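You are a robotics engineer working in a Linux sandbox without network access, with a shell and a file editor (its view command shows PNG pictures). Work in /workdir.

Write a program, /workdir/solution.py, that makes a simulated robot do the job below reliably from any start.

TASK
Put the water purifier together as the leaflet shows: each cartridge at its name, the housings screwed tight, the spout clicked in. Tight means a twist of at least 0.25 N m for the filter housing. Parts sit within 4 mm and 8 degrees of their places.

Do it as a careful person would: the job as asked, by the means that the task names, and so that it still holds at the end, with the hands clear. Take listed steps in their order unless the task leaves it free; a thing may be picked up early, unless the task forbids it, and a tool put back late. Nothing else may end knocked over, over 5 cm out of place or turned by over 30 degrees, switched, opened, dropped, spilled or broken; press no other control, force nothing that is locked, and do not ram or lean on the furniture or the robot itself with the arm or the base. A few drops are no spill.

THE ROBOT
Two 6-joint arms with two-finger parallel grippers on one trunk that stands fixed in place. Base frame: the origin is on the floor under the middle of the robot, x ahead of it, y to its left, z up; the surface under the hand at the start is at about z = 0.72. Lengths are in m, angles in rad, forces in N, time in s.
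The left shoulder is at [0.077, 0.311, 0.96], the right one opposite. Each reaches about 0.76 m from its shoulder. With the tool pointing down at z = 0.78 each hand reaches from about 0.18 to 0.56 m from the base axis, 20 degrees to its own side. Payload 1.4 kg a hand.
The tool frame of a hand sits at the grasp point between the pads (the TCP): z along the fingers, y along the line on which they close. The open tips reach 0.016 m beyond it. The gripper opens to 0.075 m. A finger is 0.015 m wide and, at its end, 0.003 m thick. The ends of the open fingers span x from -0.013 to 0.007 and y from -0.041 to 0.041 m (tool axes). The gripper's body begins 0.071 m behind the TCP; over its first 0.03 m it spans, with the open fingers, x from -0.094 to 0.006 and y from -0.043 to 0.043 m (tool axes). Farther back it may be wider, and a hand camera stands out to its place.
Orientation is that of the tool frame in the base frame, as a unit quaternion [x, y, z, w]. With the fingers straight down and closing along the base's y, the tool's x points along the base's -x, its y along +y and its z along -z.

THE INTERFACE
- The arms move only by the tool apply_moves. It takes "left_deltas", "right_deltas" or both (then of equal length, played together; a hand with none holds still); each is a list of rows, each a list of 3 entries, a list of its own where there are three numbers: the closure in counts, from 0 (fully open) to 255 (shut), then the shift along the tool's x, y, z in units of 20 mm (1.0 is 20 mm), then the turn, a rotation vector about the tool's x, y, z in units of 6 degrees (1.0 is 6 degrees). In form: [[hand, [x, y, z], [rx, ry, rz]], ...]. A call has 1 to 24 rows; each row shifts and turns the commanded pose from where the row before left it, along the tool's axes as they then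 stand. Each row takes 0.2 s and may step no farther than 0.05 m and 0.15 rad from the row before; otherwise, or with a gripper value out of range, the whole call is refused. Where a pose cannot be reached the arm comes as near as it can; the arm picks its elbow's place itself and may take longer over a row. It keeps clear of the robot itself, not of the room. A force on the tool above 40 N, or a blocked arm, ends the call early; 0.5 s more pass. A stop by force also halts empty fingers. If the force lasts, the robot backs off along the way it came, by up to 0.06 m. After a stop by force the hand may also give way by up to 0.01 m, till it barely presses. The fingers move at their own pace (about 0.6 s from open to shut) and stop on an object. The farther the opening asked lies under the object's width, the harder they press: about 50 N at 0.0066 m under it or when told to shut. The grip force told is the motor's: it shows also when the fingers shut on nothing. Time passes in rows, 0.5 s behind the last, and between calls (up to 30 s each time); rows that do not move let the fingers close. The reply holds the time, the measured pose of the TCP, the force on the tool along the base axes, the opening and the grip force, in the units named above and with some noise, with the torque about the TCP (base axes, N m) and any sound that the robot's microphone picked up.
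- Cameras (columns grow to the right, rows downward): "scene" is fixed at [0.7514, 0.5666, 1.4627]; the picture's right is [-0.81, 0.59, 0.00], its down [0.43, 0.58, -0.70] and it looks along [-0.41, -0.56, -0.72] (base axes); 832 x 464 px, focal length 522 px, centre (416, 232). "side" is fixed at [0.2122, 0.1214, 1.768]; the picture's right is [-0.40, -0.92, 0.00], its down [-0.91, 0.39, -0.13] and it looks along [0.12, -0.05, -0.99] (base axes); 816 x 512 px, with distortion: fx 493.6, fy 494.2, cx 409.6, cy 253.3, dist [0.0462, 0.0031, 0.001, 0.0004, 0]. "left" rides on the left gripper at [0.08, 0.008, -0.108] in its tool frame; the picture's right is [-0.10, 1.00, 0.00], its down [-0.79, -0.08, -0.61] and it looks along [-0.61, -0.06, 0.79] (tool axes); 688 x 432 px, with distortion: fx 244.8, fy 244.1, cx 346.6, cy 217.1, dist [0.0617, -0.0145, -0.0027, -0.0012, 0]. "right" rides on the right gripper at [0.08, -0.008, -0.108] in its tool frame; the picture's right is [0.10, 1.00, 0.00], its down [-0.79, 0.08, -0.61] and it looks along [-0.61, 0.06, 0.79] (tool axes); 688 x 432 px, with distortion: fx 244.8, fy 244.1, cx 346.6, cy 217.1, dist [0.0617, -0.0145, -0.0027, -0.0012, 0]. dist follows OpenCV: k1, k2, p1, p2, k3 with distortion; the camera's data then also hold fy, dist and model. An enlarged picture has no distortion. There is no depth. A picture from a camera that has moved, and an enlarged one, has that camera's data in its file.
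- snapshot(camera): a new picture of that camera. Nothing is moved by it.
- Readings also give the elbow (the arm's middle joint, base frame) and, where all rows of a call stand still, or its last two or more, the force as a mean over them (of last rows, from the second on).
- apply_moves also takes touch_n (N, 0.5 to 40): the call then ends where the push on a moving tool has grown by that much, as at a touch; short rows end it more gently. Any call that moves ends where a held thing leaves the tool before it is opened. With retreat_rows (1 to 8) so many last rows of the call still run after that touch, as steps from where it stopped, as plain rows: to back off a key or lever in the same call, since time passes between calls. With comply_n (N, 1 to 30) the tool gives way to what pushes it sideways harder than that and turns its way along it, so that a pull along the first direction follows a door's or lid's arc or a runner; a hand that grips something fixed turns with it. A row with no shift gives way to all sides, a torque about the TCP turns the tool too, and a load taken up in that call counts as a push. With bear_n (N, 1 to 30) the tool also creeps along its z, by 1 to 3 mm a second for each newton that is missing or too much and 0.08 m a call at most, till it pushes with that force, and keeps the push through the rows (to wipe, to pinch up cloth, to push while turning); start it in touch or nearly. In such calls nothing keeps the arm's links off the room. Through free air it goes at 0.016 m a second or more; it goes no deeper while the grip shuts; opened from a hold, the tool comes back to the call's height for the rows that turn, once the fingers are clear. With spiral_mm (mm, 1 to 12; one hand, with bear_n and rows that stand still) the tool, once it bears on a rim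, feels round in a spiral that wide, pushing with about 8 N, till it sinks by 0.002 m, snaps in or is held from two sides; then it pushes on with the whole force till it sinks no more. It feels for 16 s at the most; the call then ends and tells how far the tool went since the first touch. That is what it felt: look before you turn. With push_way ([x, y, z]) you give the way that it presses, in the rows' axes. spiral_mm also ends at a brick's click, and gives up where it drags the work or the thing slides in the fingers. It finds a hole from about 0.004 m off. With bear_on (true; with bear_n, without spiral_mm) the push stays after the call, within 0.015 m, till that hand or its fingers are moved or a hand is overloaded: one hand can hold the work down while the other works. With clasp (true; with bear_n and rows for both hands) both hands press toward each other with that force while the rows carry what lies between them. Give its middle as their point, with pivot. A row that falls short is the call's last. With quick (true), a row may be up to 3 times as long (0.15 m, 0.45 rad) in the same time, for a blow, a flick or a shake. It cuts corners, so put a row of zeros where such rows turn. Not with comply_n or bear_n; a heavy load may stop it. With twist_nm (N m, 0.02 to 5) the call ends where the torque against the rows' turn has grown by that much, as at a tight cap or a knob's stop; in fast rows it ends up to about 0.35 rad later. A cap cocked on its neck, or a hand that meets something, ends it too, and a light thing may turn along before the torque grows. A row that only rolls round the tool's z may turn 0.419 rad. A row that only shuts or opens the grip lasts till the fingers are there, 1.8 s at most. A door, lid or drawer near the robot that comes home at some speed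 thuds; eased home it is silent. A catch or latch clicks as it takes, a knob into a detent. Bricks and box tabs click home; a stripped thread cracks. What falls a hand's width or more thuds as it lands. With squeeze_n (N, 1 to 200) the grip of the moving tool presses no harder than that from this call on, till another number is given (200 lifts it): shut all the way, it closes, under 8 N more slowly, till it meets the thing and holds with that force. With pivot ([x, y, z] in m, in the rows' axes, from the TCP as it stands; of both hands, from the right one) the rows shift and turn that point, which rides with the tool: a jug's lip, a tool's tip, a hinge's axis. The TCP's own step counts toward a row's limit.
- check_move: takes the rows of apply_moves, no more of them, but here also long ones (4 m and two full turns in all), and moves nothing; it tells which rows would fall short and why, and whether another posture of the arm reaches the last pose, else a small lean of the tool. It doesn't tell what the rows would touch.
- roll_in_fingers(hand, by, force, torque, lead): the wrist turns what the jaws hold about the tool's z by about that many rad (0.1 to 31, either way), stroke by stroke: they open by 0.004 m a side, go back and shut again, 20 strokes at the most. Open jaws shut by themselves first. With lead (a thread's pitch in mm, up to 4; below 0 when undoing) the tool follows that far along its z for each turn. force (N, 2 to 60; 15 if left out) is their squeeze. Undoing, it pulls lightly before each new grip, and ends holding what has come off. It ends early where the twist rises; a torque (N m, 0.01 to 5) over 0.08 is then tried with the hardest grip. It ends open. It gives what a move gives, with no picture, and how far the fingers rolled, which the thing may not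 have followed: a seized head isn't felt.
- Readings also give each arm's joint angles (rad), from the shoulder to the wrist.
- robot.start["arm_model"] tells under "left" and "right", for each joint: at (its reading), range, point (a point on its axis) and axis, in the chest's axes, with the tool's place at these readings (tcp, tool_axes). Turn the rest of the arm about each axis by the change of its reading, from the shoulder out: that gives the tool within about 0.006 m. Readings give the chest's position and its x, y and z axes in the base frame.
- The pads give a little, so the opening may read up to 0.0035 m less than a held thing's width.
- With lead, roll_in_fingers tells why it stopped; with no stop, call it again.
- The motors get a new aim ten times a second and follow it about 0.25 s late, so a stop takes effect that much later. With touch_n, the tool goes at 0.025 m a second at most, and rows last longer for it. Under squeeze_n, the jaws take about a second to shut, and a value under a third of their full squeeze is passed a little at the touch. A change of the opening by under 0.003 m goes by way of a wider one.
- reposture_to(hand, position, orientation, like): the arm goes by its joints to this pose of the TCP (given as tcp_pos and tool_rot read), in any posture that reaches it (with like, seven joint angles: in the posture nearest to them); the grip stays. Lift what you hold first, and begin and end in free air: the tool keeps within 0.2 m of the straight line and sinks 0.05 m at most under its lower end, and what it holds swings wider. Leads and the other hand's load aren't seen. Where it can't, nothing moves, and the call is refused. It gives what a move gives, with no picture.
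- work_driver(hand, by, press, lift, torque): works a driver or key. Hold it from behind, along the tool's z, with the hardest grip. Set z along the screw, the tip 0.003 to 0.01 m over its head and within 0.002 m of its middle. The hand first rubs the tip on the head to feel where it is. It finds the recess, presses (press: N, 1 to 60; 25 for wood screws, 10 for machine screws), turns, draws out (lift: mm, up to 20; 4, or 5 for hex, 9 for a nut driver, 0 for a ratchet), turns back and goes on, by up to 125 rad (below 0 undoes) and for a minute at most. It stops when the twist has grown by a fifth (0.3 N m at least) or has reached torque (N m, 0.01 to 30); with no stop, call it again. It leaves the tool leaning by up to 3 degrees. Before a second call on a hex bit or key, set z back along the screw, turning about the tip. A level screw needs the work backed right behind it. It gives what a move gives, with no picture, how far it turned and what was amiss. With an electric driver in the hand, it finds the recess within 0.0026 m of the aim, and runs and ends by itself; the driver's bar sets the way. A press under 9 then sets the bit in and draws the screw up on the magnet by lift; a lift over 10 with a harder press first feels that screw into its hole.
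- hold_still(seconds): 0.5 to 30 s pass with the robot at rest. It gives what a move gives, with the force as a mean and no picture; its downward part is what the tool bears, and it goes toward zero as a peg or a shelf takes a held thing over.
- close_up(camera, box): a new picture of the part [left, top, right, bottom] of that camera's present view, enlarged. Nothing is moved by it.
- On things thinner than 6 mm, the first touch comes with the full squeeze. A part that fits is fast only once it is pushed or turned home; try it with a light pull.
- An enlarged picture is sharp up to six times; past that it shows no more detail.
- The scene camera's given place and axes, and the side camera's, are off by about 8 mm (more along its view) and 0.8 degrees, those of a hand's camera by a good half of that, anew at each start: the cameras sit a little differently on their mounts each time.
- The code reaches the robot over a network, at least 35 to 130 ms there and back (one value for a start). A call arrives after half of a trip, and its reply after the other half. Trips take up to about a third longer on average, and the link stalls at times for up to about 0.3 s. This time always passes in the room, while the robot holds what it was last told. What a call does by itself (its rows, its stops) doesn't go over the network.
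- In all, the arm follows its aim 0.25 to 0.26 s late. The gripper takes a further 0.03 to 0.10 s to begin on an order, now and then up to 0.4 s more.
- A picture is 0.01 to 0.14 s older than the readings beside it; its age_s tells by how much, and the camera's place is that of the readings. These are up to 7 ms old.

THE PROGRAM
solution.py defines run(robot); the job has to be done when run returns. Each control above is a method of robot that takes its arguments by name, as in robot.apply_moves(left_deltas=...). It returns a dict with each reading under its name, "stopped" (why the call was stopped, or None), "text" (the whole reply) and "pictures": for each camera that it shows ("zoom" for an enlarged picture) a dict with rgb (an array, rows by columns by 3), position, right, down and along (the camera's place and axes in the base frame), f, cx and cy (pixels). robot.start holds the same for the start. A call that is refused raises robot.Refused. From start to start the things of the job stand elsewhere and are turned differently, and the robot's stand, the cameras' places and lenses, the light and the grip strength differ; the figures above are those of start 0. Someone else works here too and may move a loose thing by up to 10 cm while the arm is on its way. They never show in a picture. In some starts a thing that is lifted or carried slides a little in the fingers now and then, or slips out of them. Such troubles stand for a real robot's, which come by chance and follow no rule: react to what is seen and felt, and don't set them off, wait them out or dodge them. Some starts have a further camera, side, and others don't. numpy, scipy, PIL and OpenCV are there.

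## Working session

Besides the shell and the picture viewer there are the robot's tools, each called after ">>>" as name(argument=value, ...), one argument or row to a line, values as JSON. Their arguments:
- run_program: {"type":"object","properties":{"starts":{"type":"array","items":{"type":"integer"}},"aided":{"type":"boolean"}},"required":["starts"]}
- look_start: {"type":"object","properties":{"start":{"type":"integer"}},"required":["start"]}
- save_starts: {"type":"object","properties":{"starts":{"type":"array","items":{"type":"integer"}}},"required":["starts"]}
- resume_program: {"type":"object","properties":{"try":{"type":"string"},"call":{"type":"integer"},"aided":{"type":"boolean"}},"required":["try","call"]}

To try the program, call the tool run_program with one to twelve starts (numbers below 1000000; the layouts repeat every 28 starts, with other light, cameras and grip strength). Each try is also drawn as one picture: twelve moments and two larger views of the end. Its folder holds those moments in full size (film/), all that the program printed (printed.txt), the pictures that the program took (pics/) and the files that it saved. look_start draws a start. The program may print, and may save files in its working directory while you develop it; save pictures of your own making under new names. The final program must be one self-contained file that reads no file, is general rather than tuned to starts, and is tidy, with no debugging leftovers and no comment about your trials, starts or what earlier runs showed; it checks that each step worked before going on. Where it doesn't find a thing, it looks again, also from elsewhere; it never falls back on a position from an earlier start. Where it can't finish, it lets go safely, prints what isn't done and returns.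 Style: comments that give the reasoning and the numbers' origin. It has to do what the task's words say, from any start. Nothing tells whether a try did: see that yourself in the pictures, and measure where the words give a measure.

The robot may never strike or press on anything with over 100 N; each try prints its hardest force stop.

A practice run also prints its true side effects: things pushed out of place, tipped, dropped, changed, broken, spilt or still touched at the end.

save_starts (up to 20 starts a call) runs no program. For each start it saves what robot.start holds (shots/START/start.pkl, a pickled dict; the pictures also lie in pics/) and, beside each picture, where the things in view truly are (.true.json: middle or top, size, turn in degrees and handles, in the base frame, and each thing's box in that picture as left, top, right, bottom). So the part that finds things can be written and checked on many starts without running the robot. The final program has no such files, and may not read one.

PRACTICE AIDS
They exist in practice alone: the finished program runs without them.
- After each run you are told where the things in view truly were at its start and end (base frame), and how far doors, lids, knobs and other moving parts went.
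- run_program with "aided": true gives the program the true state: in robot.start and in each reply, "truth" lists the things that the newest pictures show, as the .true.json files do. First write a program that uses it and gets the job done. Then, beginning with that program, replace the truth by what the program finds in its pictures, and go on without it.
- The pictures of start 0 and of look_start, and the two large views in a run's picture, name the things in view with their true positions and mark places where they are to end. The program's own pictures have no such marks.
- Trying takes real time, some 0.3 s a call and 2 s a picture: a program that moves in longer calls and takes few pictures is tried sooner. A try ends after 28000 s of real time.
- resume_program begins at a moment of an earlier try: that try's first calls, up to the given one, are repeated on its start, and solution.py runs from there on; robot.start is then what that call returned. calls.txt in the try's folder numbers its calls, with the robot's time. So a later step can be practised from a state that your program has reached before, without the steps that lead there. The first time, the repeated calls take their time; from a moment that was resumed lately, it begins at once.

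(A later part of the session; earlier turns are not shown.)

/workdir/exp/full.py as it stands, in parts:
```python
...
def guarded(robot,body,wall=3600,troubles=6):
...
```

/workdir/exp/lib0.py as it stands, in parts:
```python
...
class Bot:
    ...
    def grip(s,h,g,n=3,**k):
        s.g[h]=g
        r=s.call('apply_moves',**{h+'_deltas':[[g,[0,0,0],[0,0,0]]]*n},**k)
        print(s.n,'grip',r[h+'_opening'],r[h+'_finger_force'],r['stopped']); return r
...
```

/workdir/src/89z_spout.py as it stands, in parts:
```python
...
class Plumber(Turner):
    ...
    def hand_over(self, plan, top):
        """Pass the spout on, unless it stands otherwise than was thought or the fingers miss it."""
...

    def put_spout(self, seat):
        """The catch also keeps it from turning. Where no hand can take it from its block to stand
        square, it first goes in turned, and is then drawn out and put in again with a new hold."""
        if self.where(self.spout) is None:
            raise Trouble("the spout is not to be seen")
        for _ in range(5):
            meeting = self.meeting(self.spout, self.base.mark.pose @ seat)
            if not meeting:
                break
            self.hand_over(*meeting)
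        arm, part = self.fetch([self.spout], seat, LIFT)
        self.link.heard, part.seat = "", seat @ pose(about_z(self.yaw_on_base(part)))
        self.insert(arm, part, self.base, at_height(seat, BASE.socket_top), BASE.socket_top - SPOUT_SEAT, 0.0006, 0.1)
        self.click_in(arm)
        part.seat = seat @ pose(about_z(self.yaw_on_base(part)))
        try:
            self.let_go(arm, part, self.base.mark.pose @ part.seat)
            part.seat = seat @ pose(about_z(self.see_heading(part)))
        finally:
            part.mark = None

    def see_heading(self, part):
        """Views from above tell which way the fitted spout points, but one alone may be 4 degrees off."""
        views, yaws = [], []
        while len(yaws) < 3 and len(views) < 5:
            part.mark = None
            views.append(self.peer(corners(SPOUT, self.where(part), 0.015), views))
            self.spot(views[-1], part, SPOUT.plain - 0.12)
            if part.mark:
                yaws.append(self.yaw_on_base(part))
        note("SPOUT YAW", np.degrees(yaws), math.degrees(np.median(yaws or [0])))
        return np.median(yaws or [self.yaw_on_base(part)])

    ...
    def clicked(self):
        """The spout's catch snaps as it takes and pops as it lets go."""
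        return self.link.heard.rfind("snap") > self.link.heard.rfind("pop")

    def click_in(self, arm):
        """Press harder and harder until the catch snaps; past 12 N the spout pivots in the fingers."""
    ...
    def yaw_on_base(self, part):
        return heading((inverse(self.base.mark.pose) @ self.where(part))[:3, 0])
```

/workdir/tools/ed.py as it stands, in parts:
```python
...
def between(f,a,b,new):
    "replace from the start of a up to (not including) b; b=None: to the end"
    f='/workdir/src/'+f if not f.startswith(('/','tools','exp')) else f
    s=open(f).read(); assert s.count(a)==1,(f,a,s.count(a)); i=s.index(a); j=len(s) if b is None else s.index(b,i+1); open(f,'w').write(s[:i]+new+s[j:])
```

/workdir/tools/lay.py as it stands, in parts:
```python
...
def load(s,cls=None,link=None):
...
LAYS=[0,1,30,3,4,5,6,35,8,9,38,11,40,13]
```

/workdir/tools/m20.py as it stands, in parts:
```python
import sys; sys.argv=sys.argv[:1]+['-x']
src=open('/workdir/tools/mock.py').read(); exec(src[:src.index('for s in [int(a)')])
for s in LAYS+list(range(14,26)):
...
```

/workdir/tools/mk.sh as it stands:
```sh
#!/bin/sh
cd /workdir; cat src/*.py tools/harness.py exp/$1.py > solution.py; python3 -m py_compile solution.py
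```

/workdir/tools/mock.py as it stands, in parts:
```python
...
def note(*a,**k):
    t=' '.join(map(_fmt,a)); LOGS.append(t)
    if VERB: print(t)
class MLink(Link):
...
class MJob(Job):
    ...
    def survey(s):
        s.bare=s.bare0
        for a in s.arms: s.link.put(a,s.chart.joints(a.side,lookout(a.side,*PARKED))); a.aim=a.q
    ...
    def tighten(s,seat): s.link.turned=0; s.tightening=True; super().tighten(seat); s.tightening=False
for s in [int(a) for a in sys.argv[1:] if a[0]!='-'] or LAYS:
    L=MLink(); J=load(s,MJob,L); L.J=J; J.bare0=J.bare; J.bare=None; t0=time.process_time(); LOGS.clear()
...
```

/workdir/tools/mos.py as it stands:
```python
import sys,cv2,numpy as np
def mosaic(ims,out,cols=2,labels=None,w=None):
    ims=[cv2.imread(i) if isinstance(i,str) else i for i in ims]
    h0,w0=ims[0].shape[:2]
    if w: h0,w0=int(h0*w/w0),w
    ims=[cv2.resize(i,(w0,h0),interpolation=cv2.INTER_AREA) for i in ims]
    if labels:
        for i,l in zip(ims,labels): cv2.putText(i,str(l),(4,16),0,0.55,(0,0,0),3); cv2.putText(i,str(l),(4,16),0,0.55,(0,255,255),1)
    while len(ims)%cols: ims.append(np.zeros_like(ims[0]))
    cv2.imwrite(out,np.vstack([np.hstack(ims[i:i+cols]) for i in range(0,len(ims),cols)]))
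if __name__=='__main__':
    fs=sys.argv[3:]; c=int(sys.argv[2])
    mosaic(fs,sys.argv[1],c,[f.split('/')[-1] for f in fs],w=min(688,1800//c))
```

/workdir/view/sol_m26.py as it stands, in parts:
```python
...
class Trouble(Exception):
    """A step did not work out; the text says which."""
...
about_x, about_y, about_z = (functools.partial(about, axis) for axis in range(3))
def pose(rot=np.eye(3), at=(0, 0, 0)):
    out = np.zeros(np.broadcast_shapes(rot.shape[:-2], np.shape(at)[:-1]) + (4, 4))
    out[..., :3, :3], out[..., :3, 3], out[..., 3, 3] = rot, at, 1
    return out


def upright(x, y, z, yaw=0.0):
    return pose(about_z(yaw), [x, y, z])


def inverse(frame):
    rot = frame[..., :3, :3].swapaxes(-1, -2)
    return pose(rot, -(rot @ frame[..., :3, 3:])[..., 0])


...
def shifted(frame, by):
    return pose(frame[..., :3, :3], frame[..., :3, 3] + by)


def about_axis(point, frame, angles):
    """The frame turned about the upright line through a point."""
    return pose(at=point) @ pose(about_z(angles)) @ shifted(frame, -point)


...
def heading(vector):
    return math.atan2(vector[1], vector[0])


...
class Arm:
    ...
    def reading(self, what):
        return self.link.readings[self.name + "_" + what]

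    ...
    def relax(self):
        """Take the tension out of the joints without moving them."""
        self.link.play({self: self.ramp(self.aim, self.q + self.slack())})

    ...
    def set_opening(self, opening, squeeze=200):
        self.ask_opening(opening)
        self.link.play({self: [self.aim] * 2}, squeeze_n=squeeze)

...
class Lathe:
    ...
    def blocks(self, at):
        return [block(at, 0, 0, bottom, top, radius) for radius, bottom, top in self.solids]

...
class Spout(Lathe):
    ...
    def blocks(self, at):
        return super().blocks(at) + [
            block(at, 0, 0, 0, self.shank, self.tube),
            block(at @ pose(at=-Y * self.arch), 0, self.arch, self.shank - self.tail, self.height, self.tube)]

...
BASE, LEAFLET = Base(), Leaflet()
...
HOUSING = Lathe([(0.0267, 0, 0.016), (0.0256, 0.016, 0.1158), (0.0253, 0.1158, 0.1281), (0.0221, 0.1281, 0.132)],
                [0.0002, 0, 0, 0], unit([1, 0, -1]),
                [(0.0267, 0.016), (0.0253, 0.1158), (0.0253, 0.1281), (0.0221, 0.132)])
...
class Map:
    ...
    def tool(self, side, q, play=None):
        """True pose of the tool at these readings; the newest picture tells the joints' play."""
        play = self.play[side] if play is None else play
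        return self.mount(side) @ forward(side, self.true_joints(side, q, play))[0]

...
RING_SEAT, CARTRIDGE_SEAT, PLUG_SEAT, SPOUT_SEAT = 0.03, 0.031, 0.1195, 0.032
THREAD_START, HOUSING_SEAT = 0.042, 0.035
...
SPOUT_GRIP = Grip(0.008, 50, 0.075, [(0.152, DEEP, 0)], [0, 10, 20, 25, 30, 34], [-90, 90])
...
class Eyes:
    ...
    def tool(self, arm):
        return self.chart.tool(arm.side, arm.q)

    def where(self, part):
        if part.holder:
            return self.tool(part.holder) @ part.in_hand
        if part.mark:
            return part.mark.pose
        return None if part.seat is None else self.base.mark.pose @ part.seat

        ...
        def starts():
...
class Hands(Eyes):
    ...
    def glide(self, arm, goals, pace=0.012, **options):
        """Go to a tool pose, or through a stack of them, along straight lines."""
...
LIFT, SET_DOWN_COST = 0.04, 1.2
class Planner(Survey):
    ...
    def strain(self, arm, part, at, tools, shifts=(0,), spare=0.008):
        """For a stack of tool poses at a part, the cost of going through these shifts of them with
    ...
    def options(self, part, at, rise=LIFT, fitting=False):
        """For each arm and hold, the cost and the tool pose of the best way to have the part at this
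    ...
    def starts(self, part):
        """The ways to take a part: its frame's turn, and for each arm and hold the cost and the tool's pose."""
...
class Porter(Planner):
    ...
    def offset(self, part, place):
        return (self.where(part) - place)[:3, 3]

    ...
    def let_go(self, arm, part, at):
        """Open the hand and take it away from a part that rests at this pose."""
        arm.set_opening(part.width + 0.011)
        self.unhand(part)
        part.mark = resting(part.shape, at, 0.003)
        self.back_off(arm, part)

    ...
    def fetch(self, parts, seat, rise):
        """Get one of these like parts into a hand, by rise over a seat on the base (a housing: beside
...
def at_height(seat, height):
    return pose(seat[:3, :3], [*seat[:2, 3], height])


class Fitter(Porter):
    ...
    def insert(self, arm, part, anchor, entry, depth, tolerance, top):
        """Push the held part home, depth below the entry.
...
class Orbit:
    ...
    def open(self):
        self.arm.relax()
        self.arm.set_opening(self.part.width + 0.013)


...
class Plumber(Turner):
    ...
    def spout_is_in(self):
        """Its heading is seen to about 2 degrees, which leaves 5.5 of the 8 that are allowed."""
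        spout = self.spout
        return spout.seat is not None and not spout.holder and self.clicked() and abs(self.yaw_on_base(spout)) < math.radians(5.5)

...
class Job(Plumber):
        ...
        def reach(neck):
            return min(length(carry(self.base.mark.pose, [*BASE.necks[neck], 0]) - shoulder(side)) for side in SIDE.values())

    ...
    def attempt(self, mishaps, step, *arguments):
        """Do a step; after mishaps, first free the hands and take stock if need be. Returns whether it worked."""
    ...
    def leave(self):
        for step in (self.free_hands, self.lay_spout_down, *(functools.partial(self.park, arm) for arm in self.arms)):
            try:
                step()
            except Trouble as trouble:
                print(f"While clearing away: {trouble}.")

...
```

```bash
cd /workdir && cat src/87_carry.py src/89_turn.py
```

```text
# ---------------------------------------------------------------- carrying

def about_place(at, radius, *heights):
    """Points around the axis of a pose."""
    return carry(at, np.vstack([circle(radius, height, 1)[0] for height in heights]))


class Porter(Planner):
    """Picks parts up, brings them to their places and sets them down."""

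    def go_to_work(self, arm, tool, opening=None):
        self.tried = [(arm, self.chart.joints(arm.side, tool))]
        self.make_room(arm)
        self.travel(arm, tool, opening)
        arm.resync()

    def come_near(self, arm, part, tool, spare=0.016):
        """Bring the open hand to its stand-off from a tool pose at the part; returns the shift."""
        at = self.where(part)
        way = self.approaches(arm, part, at, tool[None])[1][0]
        if self.strain(arm, part, at, tool[None], (0, way / 2), spare + 0.004)[0] == np.inf:
            spare = 0.009
        self.go_to_work(arm, shifted(tool, way), part.width + spare)
        return way

    def close_in(self, arm, tool, way):
        self.glide(arm, shifted(tool, unit(way) * 0.012))
        self.glide(arm, tool, 0.004)
        # Few tries: the hand may be touching something, and the fingers make up for what is left.
        self.settle(arm, tool, np.zeros(3), unit(way), 0.001, 5)

    def grips(self, arm, part):
        """The pads give, so the opening reads up to 0.0035 m less than the width."""
        return abs(arm.opening - part.width + 0.001) < 0.0035

    def close_on(self, arm, part, squeeze):
        """Returns whether the fingers have the part; if not, they open again."""
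        arm.set_opening(0, squeeze)
        note("gripped", part.name, arm.opening, arm.reading("finger_force"))
        if self.grips(arm, part):
            return True
        # Too wide, they have met a flange or a board under the place; too narrow, they were above it.
        part.trim = np.clip(part.trim + math.copysign(0.0015, arm.opening - part.width), -0.003, 0.003)
        arm.set_opening(min(max(arm.opening, part.width) + 0.012, FULL_OPENING))
        return False

    def inspect(self, arm, part):
        """Look at a loose part from close by. Returns whether it lies as was thought."""
        before = part.mark.pose
        rivals, axis = part.rivals(before), 1 if part is self.spout else 2
        view = self.picture(arm, np.vstack([corners(part.shape, at, 0.03) for at in [before] + rivals[::4]]))
        rivals = [at for at in rivals if at[:3, axis] @ before[:3, axis] < 0.95]
        if rivals:
            share, mark, _ = self.examine([view], part, rivals)
            if share > max(part.shape.plain - 0.1, self.examine([view], part, [before])[0] + 0.08):
                part.mark = mark
        seen = self.observe(view, part)
        view.forget()
        if not seen:
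            part.mark = None
            raise Trouble(f"the {part.name} is not where it was")
        self.chart.solve()
        return length(self.offset(part, before)) < 0.012 and length((part.mark.pose - before)[:3, axis]) < 0.2

    def offset(self, part, place):
        return (self.where(part) - place)[:3, 3]

    def lift(self, arm, part, least=0.0):
        """Take the held part straight up, off whatever it stands in or over."""
        at = self.where(part)
        # Under a load the arm ends up to 0.01 m low, and the part may have slid.
        tops = [where[2, 3] + other.shape.height + 0.025 for other, where in self.known(part, self.base)
                if length(self.offset(part, where)[:2]) < 0.015]
        rise = max(least, max(tops + [TABLE + BASE.peg_top + 0.01]) - at[2, 3] if at[2, 2] > 0.9 else 0)
        if rise > 0:
            self.glide(arm, shifted(self.tool(arm), Z * rise))

    def draw_spout(self, arm, part):
        """Lift the spout out of its socket, or of its block, which stands near a corner of a light board.

        Tilted away from the board's middle, the spout jams in its hole and lifts the board, so it is
        first leant the other way. If the block has come along all the same, the strip of wood in
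        front of the spout's foot looks as it did before the lift.
        """
        def strip(view, at, margin):
            facing = about_z(heading(-self.offset(part, self.tool(arm) @ self.chart.on_hand(view))))
            x, y = np.meshgrid(np.arange(12 - margin, 36 + margin), np.arange(-30 - margin, 31 + margin))
            points = np.stack([x, y, 0 * x], -1) @ facing.T / 1000 + at[:3, 3] + Z * STORED_SPOUT.deep
            return view.probe(view.pixels(carry(inverse(self.chart.camera(view)), points)), 1.5)

        leant = upright(*part.origin[:3, 3], heading(part.origin[:3, 0])) @ pose(about_x(-0.01) @ about_y(-0.007))
        if part.seat is None:
            self.glide(arm, self.over(part, leant), 0.002)
        if part.seat is not None or not part.can_be_fitted:
            return self.lift(arm, part, LIFT)
        for _ in range(3):
            at = self.where(part)
            wood = strip(self.picture(arm, about_place(at, 0.05, 0, 0.02)), at, 0)
            self.lift(arm, part, LIFT)
            view = self.picture(arm, about_place(self.where(part), 0.06, -LIFT, 0.02))
            stayed, came = (cv2.matchTemplate(strip(view, place, 4), wood, cv2.TM_CCOEFF_NORMED).max()
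                            for place in (at, self.where(part)))
            note("BLOCK stayed", stayed, "came", came, np.array(arm.reading("wrist_force")))
            if came < max(stayed, 0.7):
                return
            with contextlib.suppress(Stopped):
                self.glide(arm, self.over(part, leant), 0.004)
            arm.relax()
        self.let_go(arm, part, self.where(part))
        raise Trouble("the spout sticks in its block")

    def pick(self, plan):
        """Grasp a part as planned, unless it lies otherwise or the fingers miss it. Returns whether it is held."""
        arm, part = plan.arm, plan.part
        part.hold = plan.hold
        way = self.come_near(arm, part, self.where(part) @ plan.take)
        as_thought = self.inspect(arm, part) if part.mark else not self.base_moved(arm)
        if not as_thought:
            return False
        at = self.where(part)
        self.close_in(arm, shifted(at @ plan.take, Z * part.trim), way)
        if not self.close_on(arm, part, part.grip.squeeze):
            self.shunned += self.tried
            part.mark = part.mark and resting(part.shape, at, 0.005)
            self.back_off(arm, part)
            return False
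        self.take_hold(arm, part, at @ plan.turned)
        if stands(at) and part.shape is not RING and part is not self.spout:
            self.vacated.append((*at[:2, 3], part.shape.radius + 0.012))
        return True

    def take_hold(self, arm, part, at):
        """The pads have pushed the part to the middle, and turned all but the thin ring square to them."""
        in_hand = inverse(self.tool(arm)) @ at
        pinch = Z * carry(part.grip.holds[part.hold], part.grip.pad)[2]
        square = np.eye(3) if part.shape is RING else swing(in_hand[:3, 2], unit(in_hand[:3, 2] * [1, 0, 1]))
        part.in_hand = pose(square @ in_hand[:3, :3], carry(in_hand, pinch) * [1, 0, 1]) @ pose(at=-pinch)
        part.holder, part.origin, part.grasp, part.mark = arm, at, part.in_hand, None
        if part is self.spout:
            part.shape = SPOUT_FOOT

    def unhand(self, part):
        part.holder = None
        if part is self.spout:
            part.shape = STORED_SPOUT if part.seat is None else SPOUT

    def let_go(self, arm, part, at):
        """Open the hand and take it away from a part that rests at this pose."""
        arm.set_opening(part.width + 0.011)
        self.unhand(part)
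        part.mark = resting(part.shape, at, 0.003)
        self.back_off(arm, part)

    def back_off(self, arm, part):
        tool = self.tool(arm)
        self.glide(arm, shifted(tool, self.approaches(arm, part, self.where(part), tool[None])[1][0]), 0.01)

    def set_down(self, arm, part, place, put):
        sunk = max((place - put @ part.in_hand)[2, 3], 0)
        self.go_to_work(arm, shifted(put, Z * (LIFT + sunk)))
        self.find_held(arm, part)
        self.glide(arm, self.over(part, place, 0.016), 0.008)
        # A board may lie under it: the soft joints make up for its 0.008 m.
        self.glide(arm, self.over(part, place, -0.003), 0.003)
        note("set down", part.name, (self.where(part) - place)[:3, 3] * 1e3, np.array(arm.reading("wrist_force")))
        arm.relax()
        self.let_go(arm, part, self.where(part))

    def base_moved(self, arm):
        """Check on the base: from where the hand is, and if it does not show there, from above."""
        before, views = self.base.mark.pose, []
        seen = self.look(arm, None, [self.base])
        while not seen and len(views) < 3:
            views.append(self.peer(about_place(before, 0.2, 0), views))
            seen = self.find_base(views)
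        for view in views:
            view.forget()
        if not seen:
            raise Trouble("the base is not where it was")
        step = difference(self.base.mark.pose, before)
        return length(step[3:]) > 0.015 or length(step[:3]) > 0.1

    def find_held(self, arm, part):
        """Look for the held part where it was taken, and else all round the fingers."""
        top = min(part.shape.height, 0.1)
        return any(self.look(arm, about_place(self.where(part), part.shape.radius + margin, -margin, top + margin), [part], True)
                   for margin in (0.012, 0.04))

    def holds_well(self, arm, part):
        """A part that has slid by 15 mm or pivoted by 17 degrees (the long spout: 6) has to be taken afresh."""
        seen = self.find_held(arm, part)
        moved = part.grip.holds[part.hold] @ part.in_hand
        return seen and moved[2, 2] > (0.9945 if part is self.spout else 0.955) and abs(moved[2, 3]) < 0.015

    def check_held(self, arm, part):
        if not self.holds_well(arm, part):
            raise Trouble(f"the {part.name} has slipped in the fingers")

    def porch(self, arm, part, hover):
        """A tool pose beside this one over the base, from which a housing that has slid down in the
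        fingers is seen before it can sweep the plug off."""
        turns = np.add.outer([0, 0.5, -0.5], [math.pi / 2, -math.pi / 2]).ravel()
        shifts = about_z(turns) @ self.base.mark.pose[:3, 0] * 0.075
        at, tools, balls = hover @ part.in_hand, np.array([hover] * len(turns)), part.carried_balls()
        gap = gaps(carry(shifted(tools, shifts), balls[:, :3]), balls[:, 3], self.obstacles(arm, parked=True)).min(1)
        costs = (self.strain(arm, part, at, tools, (shifts, shifts / 2)) + 2 * abs(np.cos(turns))
                 + 8 * np.linalg.norm(self.offset(part, at) - shifts, axis=1) + np.where(gap > -0.025, -40 * gap, np.inf))
        note("PORCH", costs)
        return shifted(hover, shifts[costs.argmin()]) if costs.min() < np.inf else hover

    def fetch(self, parts, seat, rise):
        """Get one of these like parts into a hand, by rise over a seat on the base (a housing: beside
        that place; the spout: perhaps turned). Returns the arm and the part."""
        for _ in range(10):
            held = [part for part in parts if part.holder]
            plan = self.plan(held or parts, self.base.mark.pose @ seat, rise)
            arm, part, hover = plan.arm, plan.part, shifted(plan.put, Z * rise)
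            picked = not held and self.pick(plan)
            if picked and part is self.spout:
                self.draw_spout(arm, part)
            elif picked:
                self.lift(arm, part, LIFT)
            if part.holder and not plan.to_goal and part is not self.spout:
                self.set_down(arm, part, plan.place, plan.put)
            elif part.holder:
                stop = self.porch(arm, part, hover) if part.shape is HOUSING else hover
                self.go_to_work(arm, stop)
                if not self.base_moved(arm):
                    if length((self.tool(arm) - stop)[:3, 3]) > 0.025:
                        self.go_to_work(arm, stop)
                    self.check_held(arm, part)
                    return arm, part
        raise Trouble(f"the {parts[0].name} does not get to its place")


# ---------------------------------------------------------------- turning fitted parts

STEP = math.radians(10)
# Twists (N m) with a margin over the 0.25 that is asked; the reading is good to about 0.05.
ENOUGH, FIRM = 0.31, 0.4


class Orbit:
    """The way of a hand round the axis of a fitted part, by one hold; spin 0 is the part's seat."""

    def __init__(self, job, arm, part, hold):
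        self.job, self.arm, self.part, self.hold, self.spin = job, arm, part, hold, None
        self.seat = part.seat

    def tool(self, spin):
        return self.job.base.mark.pose @ self.seat @ pose(about_z(spin)) @ self.hold

    def enter(self, spin):
        """Bring the open hand round the part."""
        job, self.spin = self.job, spin
        way = job.come_near(self.arm, self.part, self.tool(spin), 0.013)
        near = job.tool(self.arm)
        if job.base_moved(self.arm):
            raise Trouble("the base has been moved")
        if length((job.tool(self.arm) - near)[:3, 3]) > 0.025:
            way = job.come_near(self.arm, self.part, self.tool(spin), 0.013)
        job.close_in(self.arm, self.tool(spin), way)

    def go(self, spin, pace, **options):
        spins = np.linspace(self.spin, spin, 2 + int(abs(spin - self.spin) / STEP))[1:]
        try:
            self.job.glide(self.arm, self.tool(spins), pace, **options)
        finally:
            self.spin = spin + difference(self.job.tool(self.arm), self.tool(spin))[2]

    def close(self, squeeze):
        if not self.job.close_on(self.arm, self.part, squeeze):
            raise Trouble(f"the fingers missed the {self.part.name}")

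    def open(self):
        self.arm.relax()
        self.arm.set_opening(self.part.width + 0.013)


class Turner(Fitter):
    """Screws the housings down."""

    def longest_stroke(self, part):
        """The orbit that needs the fewest strokes with the least strain: its highest and lowest spin,
        and the spin at which the hand comes and goes."""
        for self.brush, bend in ((0, 0.75), (0.004, 0.6)):
            holding, coming, tools = self.table(part, self.where(part), SPINS, (0,), 0.013)
            # With its elbow nearly straight, the arm strays from its aim and shoves the base.
            straight = np.array([backward(arm.side, tools)[..., 2] < bend for arm in self.arms])
            holding[straight] = coming[straight] = np.inf
            choices = []
            for arm, hold, spin in zip(*np.nonzero(np.isfinite(coming))):
                costs = np.roll(holding[arm, hold], -spin)
                ahead, behind = (np.append(side < 2, False).argmin() for side in (costs[1:], costs[:0:-1]))
                strain = np.append(costs[:ahead + 1], costs[len(costs) - behind:]).mean() + part.grip.costs[hold]
                choices.append((12 / (ahead + behind + 0.01) + strain + abs(part.grip.leans[hold]) + 0.1 * coming[arm, hold, spin],
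                                arm, hold, STEP * (spin + np.array([ahead, -behind, 0]))))
            if choices and min(choices)[0] < 12:
                cost, arm, hold, spins = min(choices)
                note("ORBIT", self.arms[arm].name, math.degrees(part.grip.leans[hold]), part.grip.costs[hold], np.degrees(spins), cost)
                return Orbit(self, self.arms[arm], part, part.grip.holds[hold]), *spins
        raise Trouble("no hand can turn the housing")

    def twist(self, arm):
        return arm.reading("torque")[2]

    def stroke(self, orbit, end):
        """Turn clockwise, bearing down lightly, to the end or until it gets stiff. Returns whether it did.

        With a squeeze of 30 N the pads slip at about 0.55 N m, well before the thread can strip.
        """
        part, spin, stiff = orbit.part, orbit.spin, False
        # A housing that is due to be tight gets short strokes, so that the base is never spun round.
        end = max(end, spin - max((3.15 - part.turns) * 2 * math.pi, 0.4))
        orbit.close(30)
        while spin > end + 0.03 and not stiff:
            # The thread has three turns; near their end the twist is felt after each short step.
            step = min(np.clip((2.9 - part.turns) * 2 * math.pi, 0.2, 1.35), spin - end)
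            spin, part.turns = spin - step, part.turns + step / (2 * math.pi)
            orbit.go(spin, 0.02, force=-(3 if part.turns < 2.9 else 5) * Z, rest=1)
            note("turn", math.degrees(orbit.spin), np.array(orbit.arm.reading("torque")), np.array(orbit.arm.reading("wrist_force")), orbit.arm.opening)
            # A free housing reads up to 0.16 N m.
            stiff = self.twist(orbit.arm) > 0.28
        orbit.open()
        return stiff

    def test_twist(self, orbit):
        """The twist that the housing stands, tried up to FIRM. The joints' friction shows in the
        torque, so the same turn is first made with open fingers. Bearing down keeps the base still."""
        orbit.go(orbit.spin - 0.08, 0.006)
        idle, start, most = self.twist(orbit.arm), orbit.spin, 0
        orbit.close(45)
        for angle in (0.04, 0.06, 0.08, 0.1, 0.12, 0.14):
            if most < FIRM:
                orbit.go(start - angle, 0.006, force=-6 * Z)
                most = max(most, self.twist(orbit.arm) - idle)
                note("TIGHT?", angle, math.degrees(orbit.spin - start), idle, np.array(orbit.arm.reading("torque")), np.array(orbit.arm.reading("wrist_force")))
        orbit.open()
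        return most

    def tighten(self, seat):
        """Tight is a housing that stands the twist FIRM once or ENOUGH twice, or takes the base along."""
        part = self.fitted_at(self.housings, seat)
        orbit, start, end, door = self.longest_stroke(part)
        orbit.enter(door)
        stiff, proofs, most, before = False, 0, part.turns + 4.2, self.base.mark.pose
        while proofs < 2 and part.turns < most:
            orbit.go(start, 0.02)
            self.look(orbit.arm, None, [self.base])
            if part.turns < 2.5:
                before = self.base.mark.pose
            if stiff or part.turns > 3.14:
                twist = self.test_twist(orbit)
                proofs += (twist > ENOUGH) + (twist > FIRM) + 2 * (difference(before, self.base.mark.pose)[2] > 0.2)
            if proofs < 2:
                stiff = self.stroke(orbit, end)
                note("STROKE", part.turns * 360, stiff)
        orbit.go(door, 0.02)
        self.back_off(orbit.arm, part)
        if proofs < 2:
            raise Trouble("the housing does not get tight")
        part.seat = at_height(part.seat, HOUSING_SEAT)
        self.find_at(part, part.seat, orbit.arm)
        # Where it does not show, the count of its turns has to tell.
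        part.tight = length(self.offset(part, self.base.mark.pose @ part.seat)) < 0.0045 if part.mark else part.turns > 2.7
        part.mark = None
        if not part.tight:
            raise Trouble("the housing is stiff but not down on its seal")
```

```bash
cd /workdir && export OMP_NUM_THREADS=1 && grep -h "SPOUT YAW" runs/03[5-8]_*/notes.txt | cut -c1-70 | tr '\n' ';'; echo; grep -H "PLAN spout" runs/03[3-8]_*/notes.txt | cut -c6-110 | sed 's/.notes.txt//' | awk '$4>2.3'; cat > tools/m26.py <<'E'
import sys; sys.argv=sys.argv[:1]+['-x']
src=open('/workdir/tools/mock.py').read(); exec(src[:src.index('for s in [int(a)')])
np.set_printoptions(precision=1,suppress=True,linewidth=200)
for s in LAYS+list(range(14,28)):
    L=MLink(); J=load(s,MJob,L); L.J=J; J.bare0=J.bare; J.survey()
    for p in J.parts[:-1]: p.mark=None
    for h,n in zip(J.housings,BASE.necks): h.seat=upright(*n,HOUSING_SEAT)
    b0=J.base.mark.pose; row=[]
    for dx in (-.012,0,.012,.024):
        J.base.mark.pose=shifted(b0,X*dx)
        goal=J.base.mark.pose@upright(*BASE.socket,SPOUT_SEAT)
        row.append(J.options(J.spout,goal,fitting=True)[0].min())
        if row[-1]>4: print('    ',s,dx,np.array([J.options(J.spout,goal@pose(about_z(np.radians(t))),fitting=True)[0].min() for t in range(-60,61,10)]))
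    print(s,np.array(row))
E
python3 tools/m26.py
```

```text
1128 SPOUT YAW [-112.4 -108.6 -110.7] -110.7;1169 SPOUT YAW [-0.3 -0.7 -1.9] -0.6725;706 SPOUT YAW [-1.1 -1.7 -2.7] -1.742;693 SPOUT YAW [ 0.1  0.5 -1.1] 0.1234;802 SPOUT YAW [-1.1 -1.2 -1.2] -1.171;942 SPOUT YAW [-2.   0.2 -0.7] -0.7063;106 SPOUT YAW [-112.  -111.4 -105.5] -111.4;154 SPOUT YAW [-1.  -0.2 -0.5] -0.5114;133 SPOUT YAW [30.2 30.9 29.7] 30.18;199 SPOUT YAW [0.9 0.4 5.9] 0.9459;83 SPOUT YAW [-0.6 -1.8 -0.5] -0.631;94 SPOUT YAW [-0.7 -2.2 -0.8] -0.8128;121 SPOUT YAW [ 0.502 -0.376 -0.101] -0.1008;792 SPOUT YAW [-119.7 -119.8 -120.7] -119.8;830 SPOUT YAW [-1.  -0.6 -0. ] -0.6471;722 SPOUT YAW [ 0.048  0.38  -0.243] 0.04768;817 SPOUT YAW [-112.5 -112.  -112.3] -112.3;861 SPOUT YAW [ 0.243  0.02  -0.524] 0.01955;954 SPOUT YAW [-2.2 -2.2 -2.4] -2.223;841 SPOUT YAW [-0.522 -0.082 -0.424] -0.424;803 SPOUT YAW [-2.7 -2.4 -1.7] -2.409;864 SPOUT YAW [19.9 20.5 20.4] 20.42;955 SPOUT YAW [-1.9 -0.7  0.3] -0.6753;1081 SPOUT YAW [ 4.2  3.  -0.3] 2.962;1152 SPOUT YAW [-0.543  0.909 -0.175] -0.1753;786 SPOUT YAW [ 0.2  0.5 -1.3] 0.1618;745 SPOUT YAW [-121.2 -120.4 -120.1] -120.4;784 SPOUT YAW [-0.104 -0.843 -0.087] -0.1038;
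033_start38:48 PLAN spout 3.277 right 30 True [0.492 0.031 0.752] 0 1 0
033_start65:50 PLAN spout 3.062 right 25 False [ 0.35  -0.088  0.752] 50 1 0
033_start65:68 PLAN spout 3.824 right 20 False [ 0.35  -0.088  0.752] 50 1 0
033_start65:78 PLAN spout 4.471 right 25 False [ 0.35  -0.086  0.752] 50 1 0
033_start65:151 PLAN spout 4.395 right 25 False [ 0.35  -0.086  0.752] -150 1 0
033_start66:24 PLAN spout 3.25 right 30 True [0.492 0.029 0.752] 0 1 0
033_start66:153 PLAN spout 4.101 right 30 True [0.494 0.033 0.752] 0 1 0
034_start66:22 PLAN spout 3.255 right 30 True [0.494 0.031 0.752] 0 1 0
034_start66:39 PLAN spout 2.976 right 30 True [0.494 0.031 0.752] 0 1 0
034_start66:50 PLAN spout 3.976 right 30 True [0.494 0.031 0.752] 0 1 0
035_start15:1078 PLAN spout 21.39 right 34 False [0.48  0.04  0.752] -110 1 0
035_start15:1128 PLAN spout 7.162 left 34 True [0.48  0.04  0.752] 0 1 0
035_start16:651 PLAN spout 8.567 right 34 True [ 0.542 -0.03   0.752] 0 1 0
035_start19:796 PLAN spout 8.762 right 25 False [ 0.487 -0.041  0.752] 20 1 0
035_start19:815 PLAN spout 9.549 right 25 False [ 0.487 -0.041  0.752] 30 1 0
035_start19:820 PLAN spout 10.3 right 25 False [ 0.487 -0.041  0.752] 20 1 0
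035_start19:825 PLAN spout 11.2 right 25 False [ 0.487 -0.041  0.752] 30 1 0
035_start19:830 PLAN spout 11.95 right 25 False [ 0.487 -0.041  0.752] 20 1 0
035_start19:835 PLAN spout 12.84 right 25 False [ 0.487 -0.041  0.752] 30 1 0
035_start24:980 PLAN spout 2.826 right 25 True [ 0.525 -0.196  0.753] 0 1 0
035_start24:1020 PLAN spout 3.826 right 25 True [ 0.525 -0.196  0.753] 0 1 0
035_start24:1041 PLAN spout 4.826 right 25 True [ 0.525 -0.196  0.753] 0 1 0
035_start24:1060 PLAN spout 5.826 right 25 True [ 0.525 -0.196  0.753] 0 1 0
035_start25:886 PLAN spout 7.264 right 34 True [ 0.622 -0.174  0.752] 0 1 0
037_start15:20 PLAN spout 14.68 right 34 False [0.48  0.041 0.752] -110 1 0
037_start15:59 PLAN spout 15.66 right 34 False [0.48  0.041 0.752] -110 1 0
037_start15:106 PLAN spout 7.143 left 34 True [0.48  0.041 0.752] 0 1 0
037_start19:33 PLAN spout 8.531 right 25 False [ 0.487 -0.042  0.752] 20 1 0
037_start19:62 PLAN spout 9.267 right 25 False [ 0.487 -0.042  0.752] 30 1 0
037_start19:133 PLAN spout 3.822 left 30 True [ 0.487 -0.042  0.752] 0 1 0
038_start114:750 PLAN spout 3.302 right 25 False [0.26  0.009 0.752] -120 1 0
038_start126:772 PLAN spout 3.046 right 25 False [0.409 0.062 0.752] -110 1 0
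038_start131:821 PLAN spout 8.651 right 25 False [ 0.487 -0.038  0.752] 20 1 0
038_start131:864 PLAN spout 3.472 left 30 True [ 0.487 -0.038  0.752] 0 1 0
038_start27:697 PLAN spout 3.089 right 25 False [ 0.259 -0.053  0.752] -120 1 0
0 [0.3 0.3 0.3 0.4]
1 [1. 1. 1. 1.]
30 [0.3 0.2 0.2 0.2]
3 [0.2 0.2 0.2 0.3]
4 [0.9 0.9 0.9 0.9]
5 [0.3 0.3 0.3 0.3]
6 [0.9 0.9 0.9 1. ]
35 [0.9 0.9 0.9 0.9]
8 [0.9 0.9 0.9 0.9]
9 [0.2 0.2 0.2 0.2]
     38 0.024 [4.7 5.8 5.3 4.3 3.7 3.8 4.4 6.9 8.5 inf 7.2 3.4 2.7]
38 [1.5 3.  3.4 4.4]
11 [0.9 0.9 0.9 0.9]
40 [0.9 0.9 0.9 0.9]
13 [0.2 0.2 0.2 0.2]
14 [0.2 0.3 0.3 0.3]
15 [0.6 0.8 1.  1.8]
     16 -0.012 [6.  5.3 3.9 2.9 3.  3.3 4.3 7.9 inf inf inf 8.1 7. ]
     16 0 [6.4 6.2 4.8 3.6 3.5 4.5 7.4 inf inf inf inf inf inf]
     16 0.012 [7.9 7.  5.6 4.6 6.7 7.3 inf inf inf inf inf inf inf]
     16 0.024 [10.1  9.8  8.4  7.2  7.5  inf  inf  inf  inf  inf  inf  inf  inf]
16 [4.3 7.4 inf inf]
17 [0.9 0.9 0.9 0.9]
18 [0.8 1.  1.1 1.2]
     19 0.024 [3.2 7.2 inf 8.1 6.8 5.  4.4 4.5 3.3 1.6 1.2 1.  0.9]
19 [1.6 3.  3.3 4.4]
20 [0.3 0.3 0.3 0.3]
21 [0.4 0.4 0.4 0.4]
22 [0.9 0.9 0.9 0.9]
23 [0.9 0.9 0.9 0.9]
24 [0.9 0.9 0.9 0.9]
     25 0 [inf inf inf 8.  7.  6.8 6.8 7.1 8.2 inf inf inf inf]
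     25 0.012 [inf inf inf inf inf 8.2 8.4 inf inf inf inf inf inf]
     25 0.024 [inf inf inf inf inf inf inf inf inf inf inf inf inf]
25 [3.9 6.8 8.4 inf]
     26 -0.012 [6.  5.9 4.7 3.4 3.4 4.8 8.2 inf 4.7 3.3 2.9 2.2 1.9]
     26 0 [6.4 6.3 5.  4.1 5.3 7.5 inf inf 7.7 4.6 3.4 3.  2.9]
     26 0.012 [7.9 7.4 6.6 7.  7.4 inf inf inf inf 7.3 6.5 3.9 3.5]
     26 0.024 [10.   9.9  8.7  8.1  inf  inf  inf  inf  inf  inf  7.4  6.7  6.5]
26 [8.2 inf inf inf]
27 [0.2 0.2 0.2 0.2]
```

```bash
cd /workdir && export OMP_NUM_THREADS=1 && python3 - <<'E'
exec(open('tools/ed.py').read())
f='89z_spout.py'
between(f,'    def put_spout(self, seat):','    def see_heading','''    def swivels(self, arm, at, tool, angle):
        """Ways to turn the spout in its socket: the hand first leans farther about its pads, by up to
        0.5 rad, which adds to its reach. Returns the cost of each way and its leaning pose."""
        leant = tool @ pose(about_y(np.arange(6) * -0.1), SPOUT_GRIP.pad) @ pose(at=-SPOUT_GRIP.pad)
        costs = [self.strain(arm, self.spout, at, about_axis(at[:3, 3], one, np.linspace(0, angle, 8))).max() for one in leant]
        return costs + np.arange(6) * 0.1, leant

    def swivel(self, arm, part):
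        """Turn the spout square, if the hand can, before its catch has taken."""
        at, angle = self.where(part), -self.yaw_on_base(part)
        costs, leant = self.swivels(arm, at, self.tool(arm), angle)
        note("SWIVEL", math.degrees(angle), costs)
        if costs.min() < np.inf:
            arm.relax()
            arm.set_opening(0, 3)
            self.glide(arm, leant[:costs.argmin() + 1], 0.004)
            arm.set_opening(0, part.grip.squeeze)
            part.in_hand = inverse(self.tool(arm)) @ at
            self.glide(arm, about_axis(at[:3, 3], self.tool(arm), np.linspace(0, angle, 8)), 0.004)
            note("SWIVELLED", math.degrees(self.yaw_on_base(part)), self.offset(part, at) * 1e3, np.array(arm.reading("wrist_force")), self.clicked())

    def first_seat(self, seat):
        """The seat itself or, at the end of the arms' reach, a turned one from which to swivel the spout."""
        self.brush, choices = 0, []
        taking = np.minimum(self.starts(self.spout)[0][1], 3)
        for angle in np.radians([0, -20, 20, -30, 30, -40, 40, -50, 50]):
            at = self.base.mark.pose @ seat @ pose(about_z(angle))
            costs, tools = self.options(self.spout, at, fitting=True)
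            best = np.unravel_index((costs + taking).argmin(), costs.shape)
            extra = 2.5 + self.swivels(self.arms[best[0]], at, tools[best], -angle)[0].min() if angle else 0
            choices.append((costs[best] + taking[best] + extra, abs(angle), angle))
            if not angle and costs[best] < 6:
                break
        note("FIRST SEAT", np.array(choices)[:, 0])
        return seat @ pose(about_z(min(choices)[2]))

    def put_spout(self, seat):
        """The catch also keeps it from turning. Where no hand can take it from its block to stand
        square, it first goes in turned, and is swivelled or else drawn out and put in with a new hold."""
        if self.where(self.spout) is None:
            raise Trouble("the spout is not to be seen")
        first = self.first_seat(seat)
        for _ in range(5):
            meeting = self.meeting(self.spout, self.base.mark.pose @ first)
            if not meeting:
                break
            self.hand_over(*meeting)
        arm, part = self.fetch([self.spout], first, LIFT)
        self.link.heard, part.seat = "", seat @ pose(about_z(self.yaw_on_base(part)))
        self.insert(arm, part, self.base, at_height(seat, BASE.socket_top), BASE.socket_top - SPOUT_SEAT, 0.0006, 0.1)
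        if heading(first[:3, 0]):
            self.swivel(arm, part)
        self.click_in(arm)
        part.seat = seat @ pose(about_z(self.yaw_on_base(part)))
        try:
            self.let_go(arm, part, self.base.mark.pose @ part.seat)
            part.seat = seat @ pose(about_z(self.see_heading(part)))
        finally:
            part.mark = None

''')
E
grep -n "def see_heading" src/89z_spout.py; cat tools/ed.py; sh tools/mk.sh full; python3 tools/mock.py 26 -v | tail -14;  python3 tools/mock.py 16 -v | tail -12; ls exp; cat exp/full.py exp/slip.py
```

```text
201:    def see_heading(self, part):
def sub(f,a,b):
    f='/workdir/src/'+f if not f.startswith(('/','tools','exp')) else f
    s=open(f).read(); assert s.count(a)==1,(f,a[:60],s.count(a)); open(f,'w').write(s.replace(a,b))
def between(f,a,b,new):
    "replace from the start of a up to (not including) b; b=None: to the end"
    f='/workdir/src/'+f if not f.startswith(('/','tools','exp')) else f
    s=open(f).read(); assert s.count(a)==1,(f,a,s.count(a)); i=s.index(a); j=len(s) if b is None else s.index(b,i+1); open(f,'w').write(s[:i]+new+s[j:])
travel left 1 1 1 [0.3 0.4 1. ]
travel right 1 2 1 [ 0.364 -0.295  0.946]
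settle [-0.011  0.075 -0.033] -> [-0.011  0.075 -0.033] [-0.001  0.006  0.092] 0
gripped spout 0.007 0
travel right 1 1 1 [ 0.525 -0.006  0.941]
settle [ 0.125 -0.186  0.001] -> [ 0.125 -0.186  0.001] [ 0.003 -0.001 -0.   ] 0
ALIGN spout [ 0.125 -0.186] 3.001 [-0.001 -0.003] 2
PUSH spout 0.012 [  0.1  -0.1 -12. ] [ 0.2 -0.3  1.3]
PUSH spout 0.0189 [  0.1  -0.1 -18.9] [ 0.2 -0.3  1.3]
SWIVEL 30.1 [inf 1.  0.6 0.6 0.7 0.9]
SWIVELLED 7.636e-06 [0.005 0.002 0.011] [ 0.2 -0.3  1.3] True
travel right 1 1 1 [ 0.3 -0.4  1. ]
The purifier is put together.
26 cpu 17 time 1124 rows 3829 calls 439 pics 102
settle [-0.007  0.006 -0.007] -> [-0.007  0.006 -0.007] [0.002 0.002 0.   ] 0
gripped spout 0.007 0
travel right 1 1 1 [ 0.54  -0.036  0.941]
settle [ 0.083 -0.178 -0.009] -> [ 0.083 -0.178 -0.009] [0.001 0.    0.   ] 0
ALIGN spout [ 0.085 -0.177] 2.991 [ 0.    -0.001] 2
PUSH spout 0.012 [  0.   -0.1 -12. ] [ 0.2 -0.3  1.3]
PUSH spout 0.0189 [  0.   -0.1 -18.9] [ 0.2 -0.3  1.3]
SWIVEL 20.01 [1.3 0.5 0.5 0.6 0.7 0.8]
SWIVELLED -1.663e-05 [-0.01  -0.004  0.011] [ 0.2 -0.3  1.3] True
travel right 1 2 1 [ 0.3 -0.4  1. ]
The purifier is put together.
16 cpu 8 time 984 rows 3329 calls 386 pics 96
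common.py
e1.py
e2.py
e3.py
e4.py
e5.py
full.py
g5.py
g6.py
g7.py
g8.py
guard.txt
lib0.py
lib1.py
p1.py
p2.py
p3.py
p4.py
p5.py
p6.py
p7.py
peck.py
rim.py
s1.py
s2.py
short.py
slip.py
slip2.py
w1.py
wedge.py
class Cap(BaseException): pass
def guarded(robot,body,wall=3600,troubles=6):
    import traceback
    robot=Rec(robot); J=Job(Link(robot)); P=Job.attempt; C=Link.call
    def persist(s,step,*a):
        try: return P(s,step,*a)
        finally: robot.save()
    def call(s,name,**k):
        if _tm.time()-robot.t0>wall or sum(' TROUBLE ' in t for t in _NOTES)>troubles: raise Cap()
        return C(s,name,**k)
    Job.attempt=persist; Link.call=call
    try: body(J)
    except Cap: note('CAP'); print('CAP')
    except Exception: note('CRASH',traceback.format_exc()); print(traceback.format_exc())
    finally: robot.save(); print('time',J.link.readings['time_s'],'calls',len(robot.log),_NOTES[-1],'cpu',round(_tm.process_time()))
def run(robot): guarded(robot,Job.work,4200,7)
def body(J):
    J.attempt(0,J.survey)
    for n in BASE.necks: J.fixtures+=HOUSING.blocks(J.base.mark.pose@upright(*n,HOUSING_SEAT))
    seat=upright(*BASE.socket,SPOUT_SEAT)
    hand=J.meeting(J.spout,J.base.mark.pose@seat) is not None
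    P=Job.pick; D=Job.draw_spout; count=[0]; last=J.base.mark.pose[1,3]
    def pick(s,plan):
        if count[0]==0 and not hand:
            # take it as it hangs after a slip
            hold=SPOUT_GRIP.holds[plan.hold]; pinch=Z*.152
            ih=inverse(hold)@pose(about_x(0.29),pinch)@pose(at=-pinch-Z*.026)
            plan=plan._replace(take=inverse(shifted(ih,X*.005)))
        return P(s,plan)
    def draw(s,arm,part):
        if count[0]==0 and not hand:
            leant=upright(*part.origin[:3, 3], heading(part.origin[:3, 0])) @ pose(about_x(-0.01) @ about_y(-0.007))
            s.glide(arm,s.over(part,leant),.002); s.lift(arm,part,.07); part.in_hand=part.grasp=inverse(SPOUT_GRIP.holds[part.hold])
        else: D(s,arm,part)
        count[0]+=1
    Job.pick=pick; Job.draw_spout=draw; m=0
    for k in range(4):
        if not J.spout_is_in(): m=0 if J.attempt(m,J.put_spout,seat) else m+1
    print('in',J.spout_is_in())
    if J.spout_is_in() and last<-0.1:
        J.fetch([J.spout],seat,LIFT)
    J.leave()
    for t in _NOTES:
        if any(w in t for w in ('TRACE','SLIDE','MEET','PLAN','YAW','TROUBLE')): print(t)
def run(robot): guarded(robot,body,1500,4)
```

```bash
cd /workdir && cat > exp/sw.py <<'E'
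def body(J):
    J.attempt(0,J.survey)
    for n in BASE.necks: J.fixtures+=HOUSING.blocks(J.base.mark.pose@upright(*n,HOUSING_SEAT))
    seat=upright(*BASE.socket,SPOUT_SEAT); m=0
    for k in range(4):
        if not J.spout_is_in(): m=0 if J.attempt(m,J.put_spout,seat) else m+1
    print('in',J.spout_is_in())
    J.leave()
    for t in _NOTES:
        if any(w in t for w in ('SWIVEL','CLICK','MEET','PLAN','YAW','TROUBLE')): print(t)
def run(robot): guarded(robot,body,900,4)
E
cat exp/full.py exp/sw.py > exp/sw2.py; sh tools/mk.sh sw2
```

```text
(no output)
```

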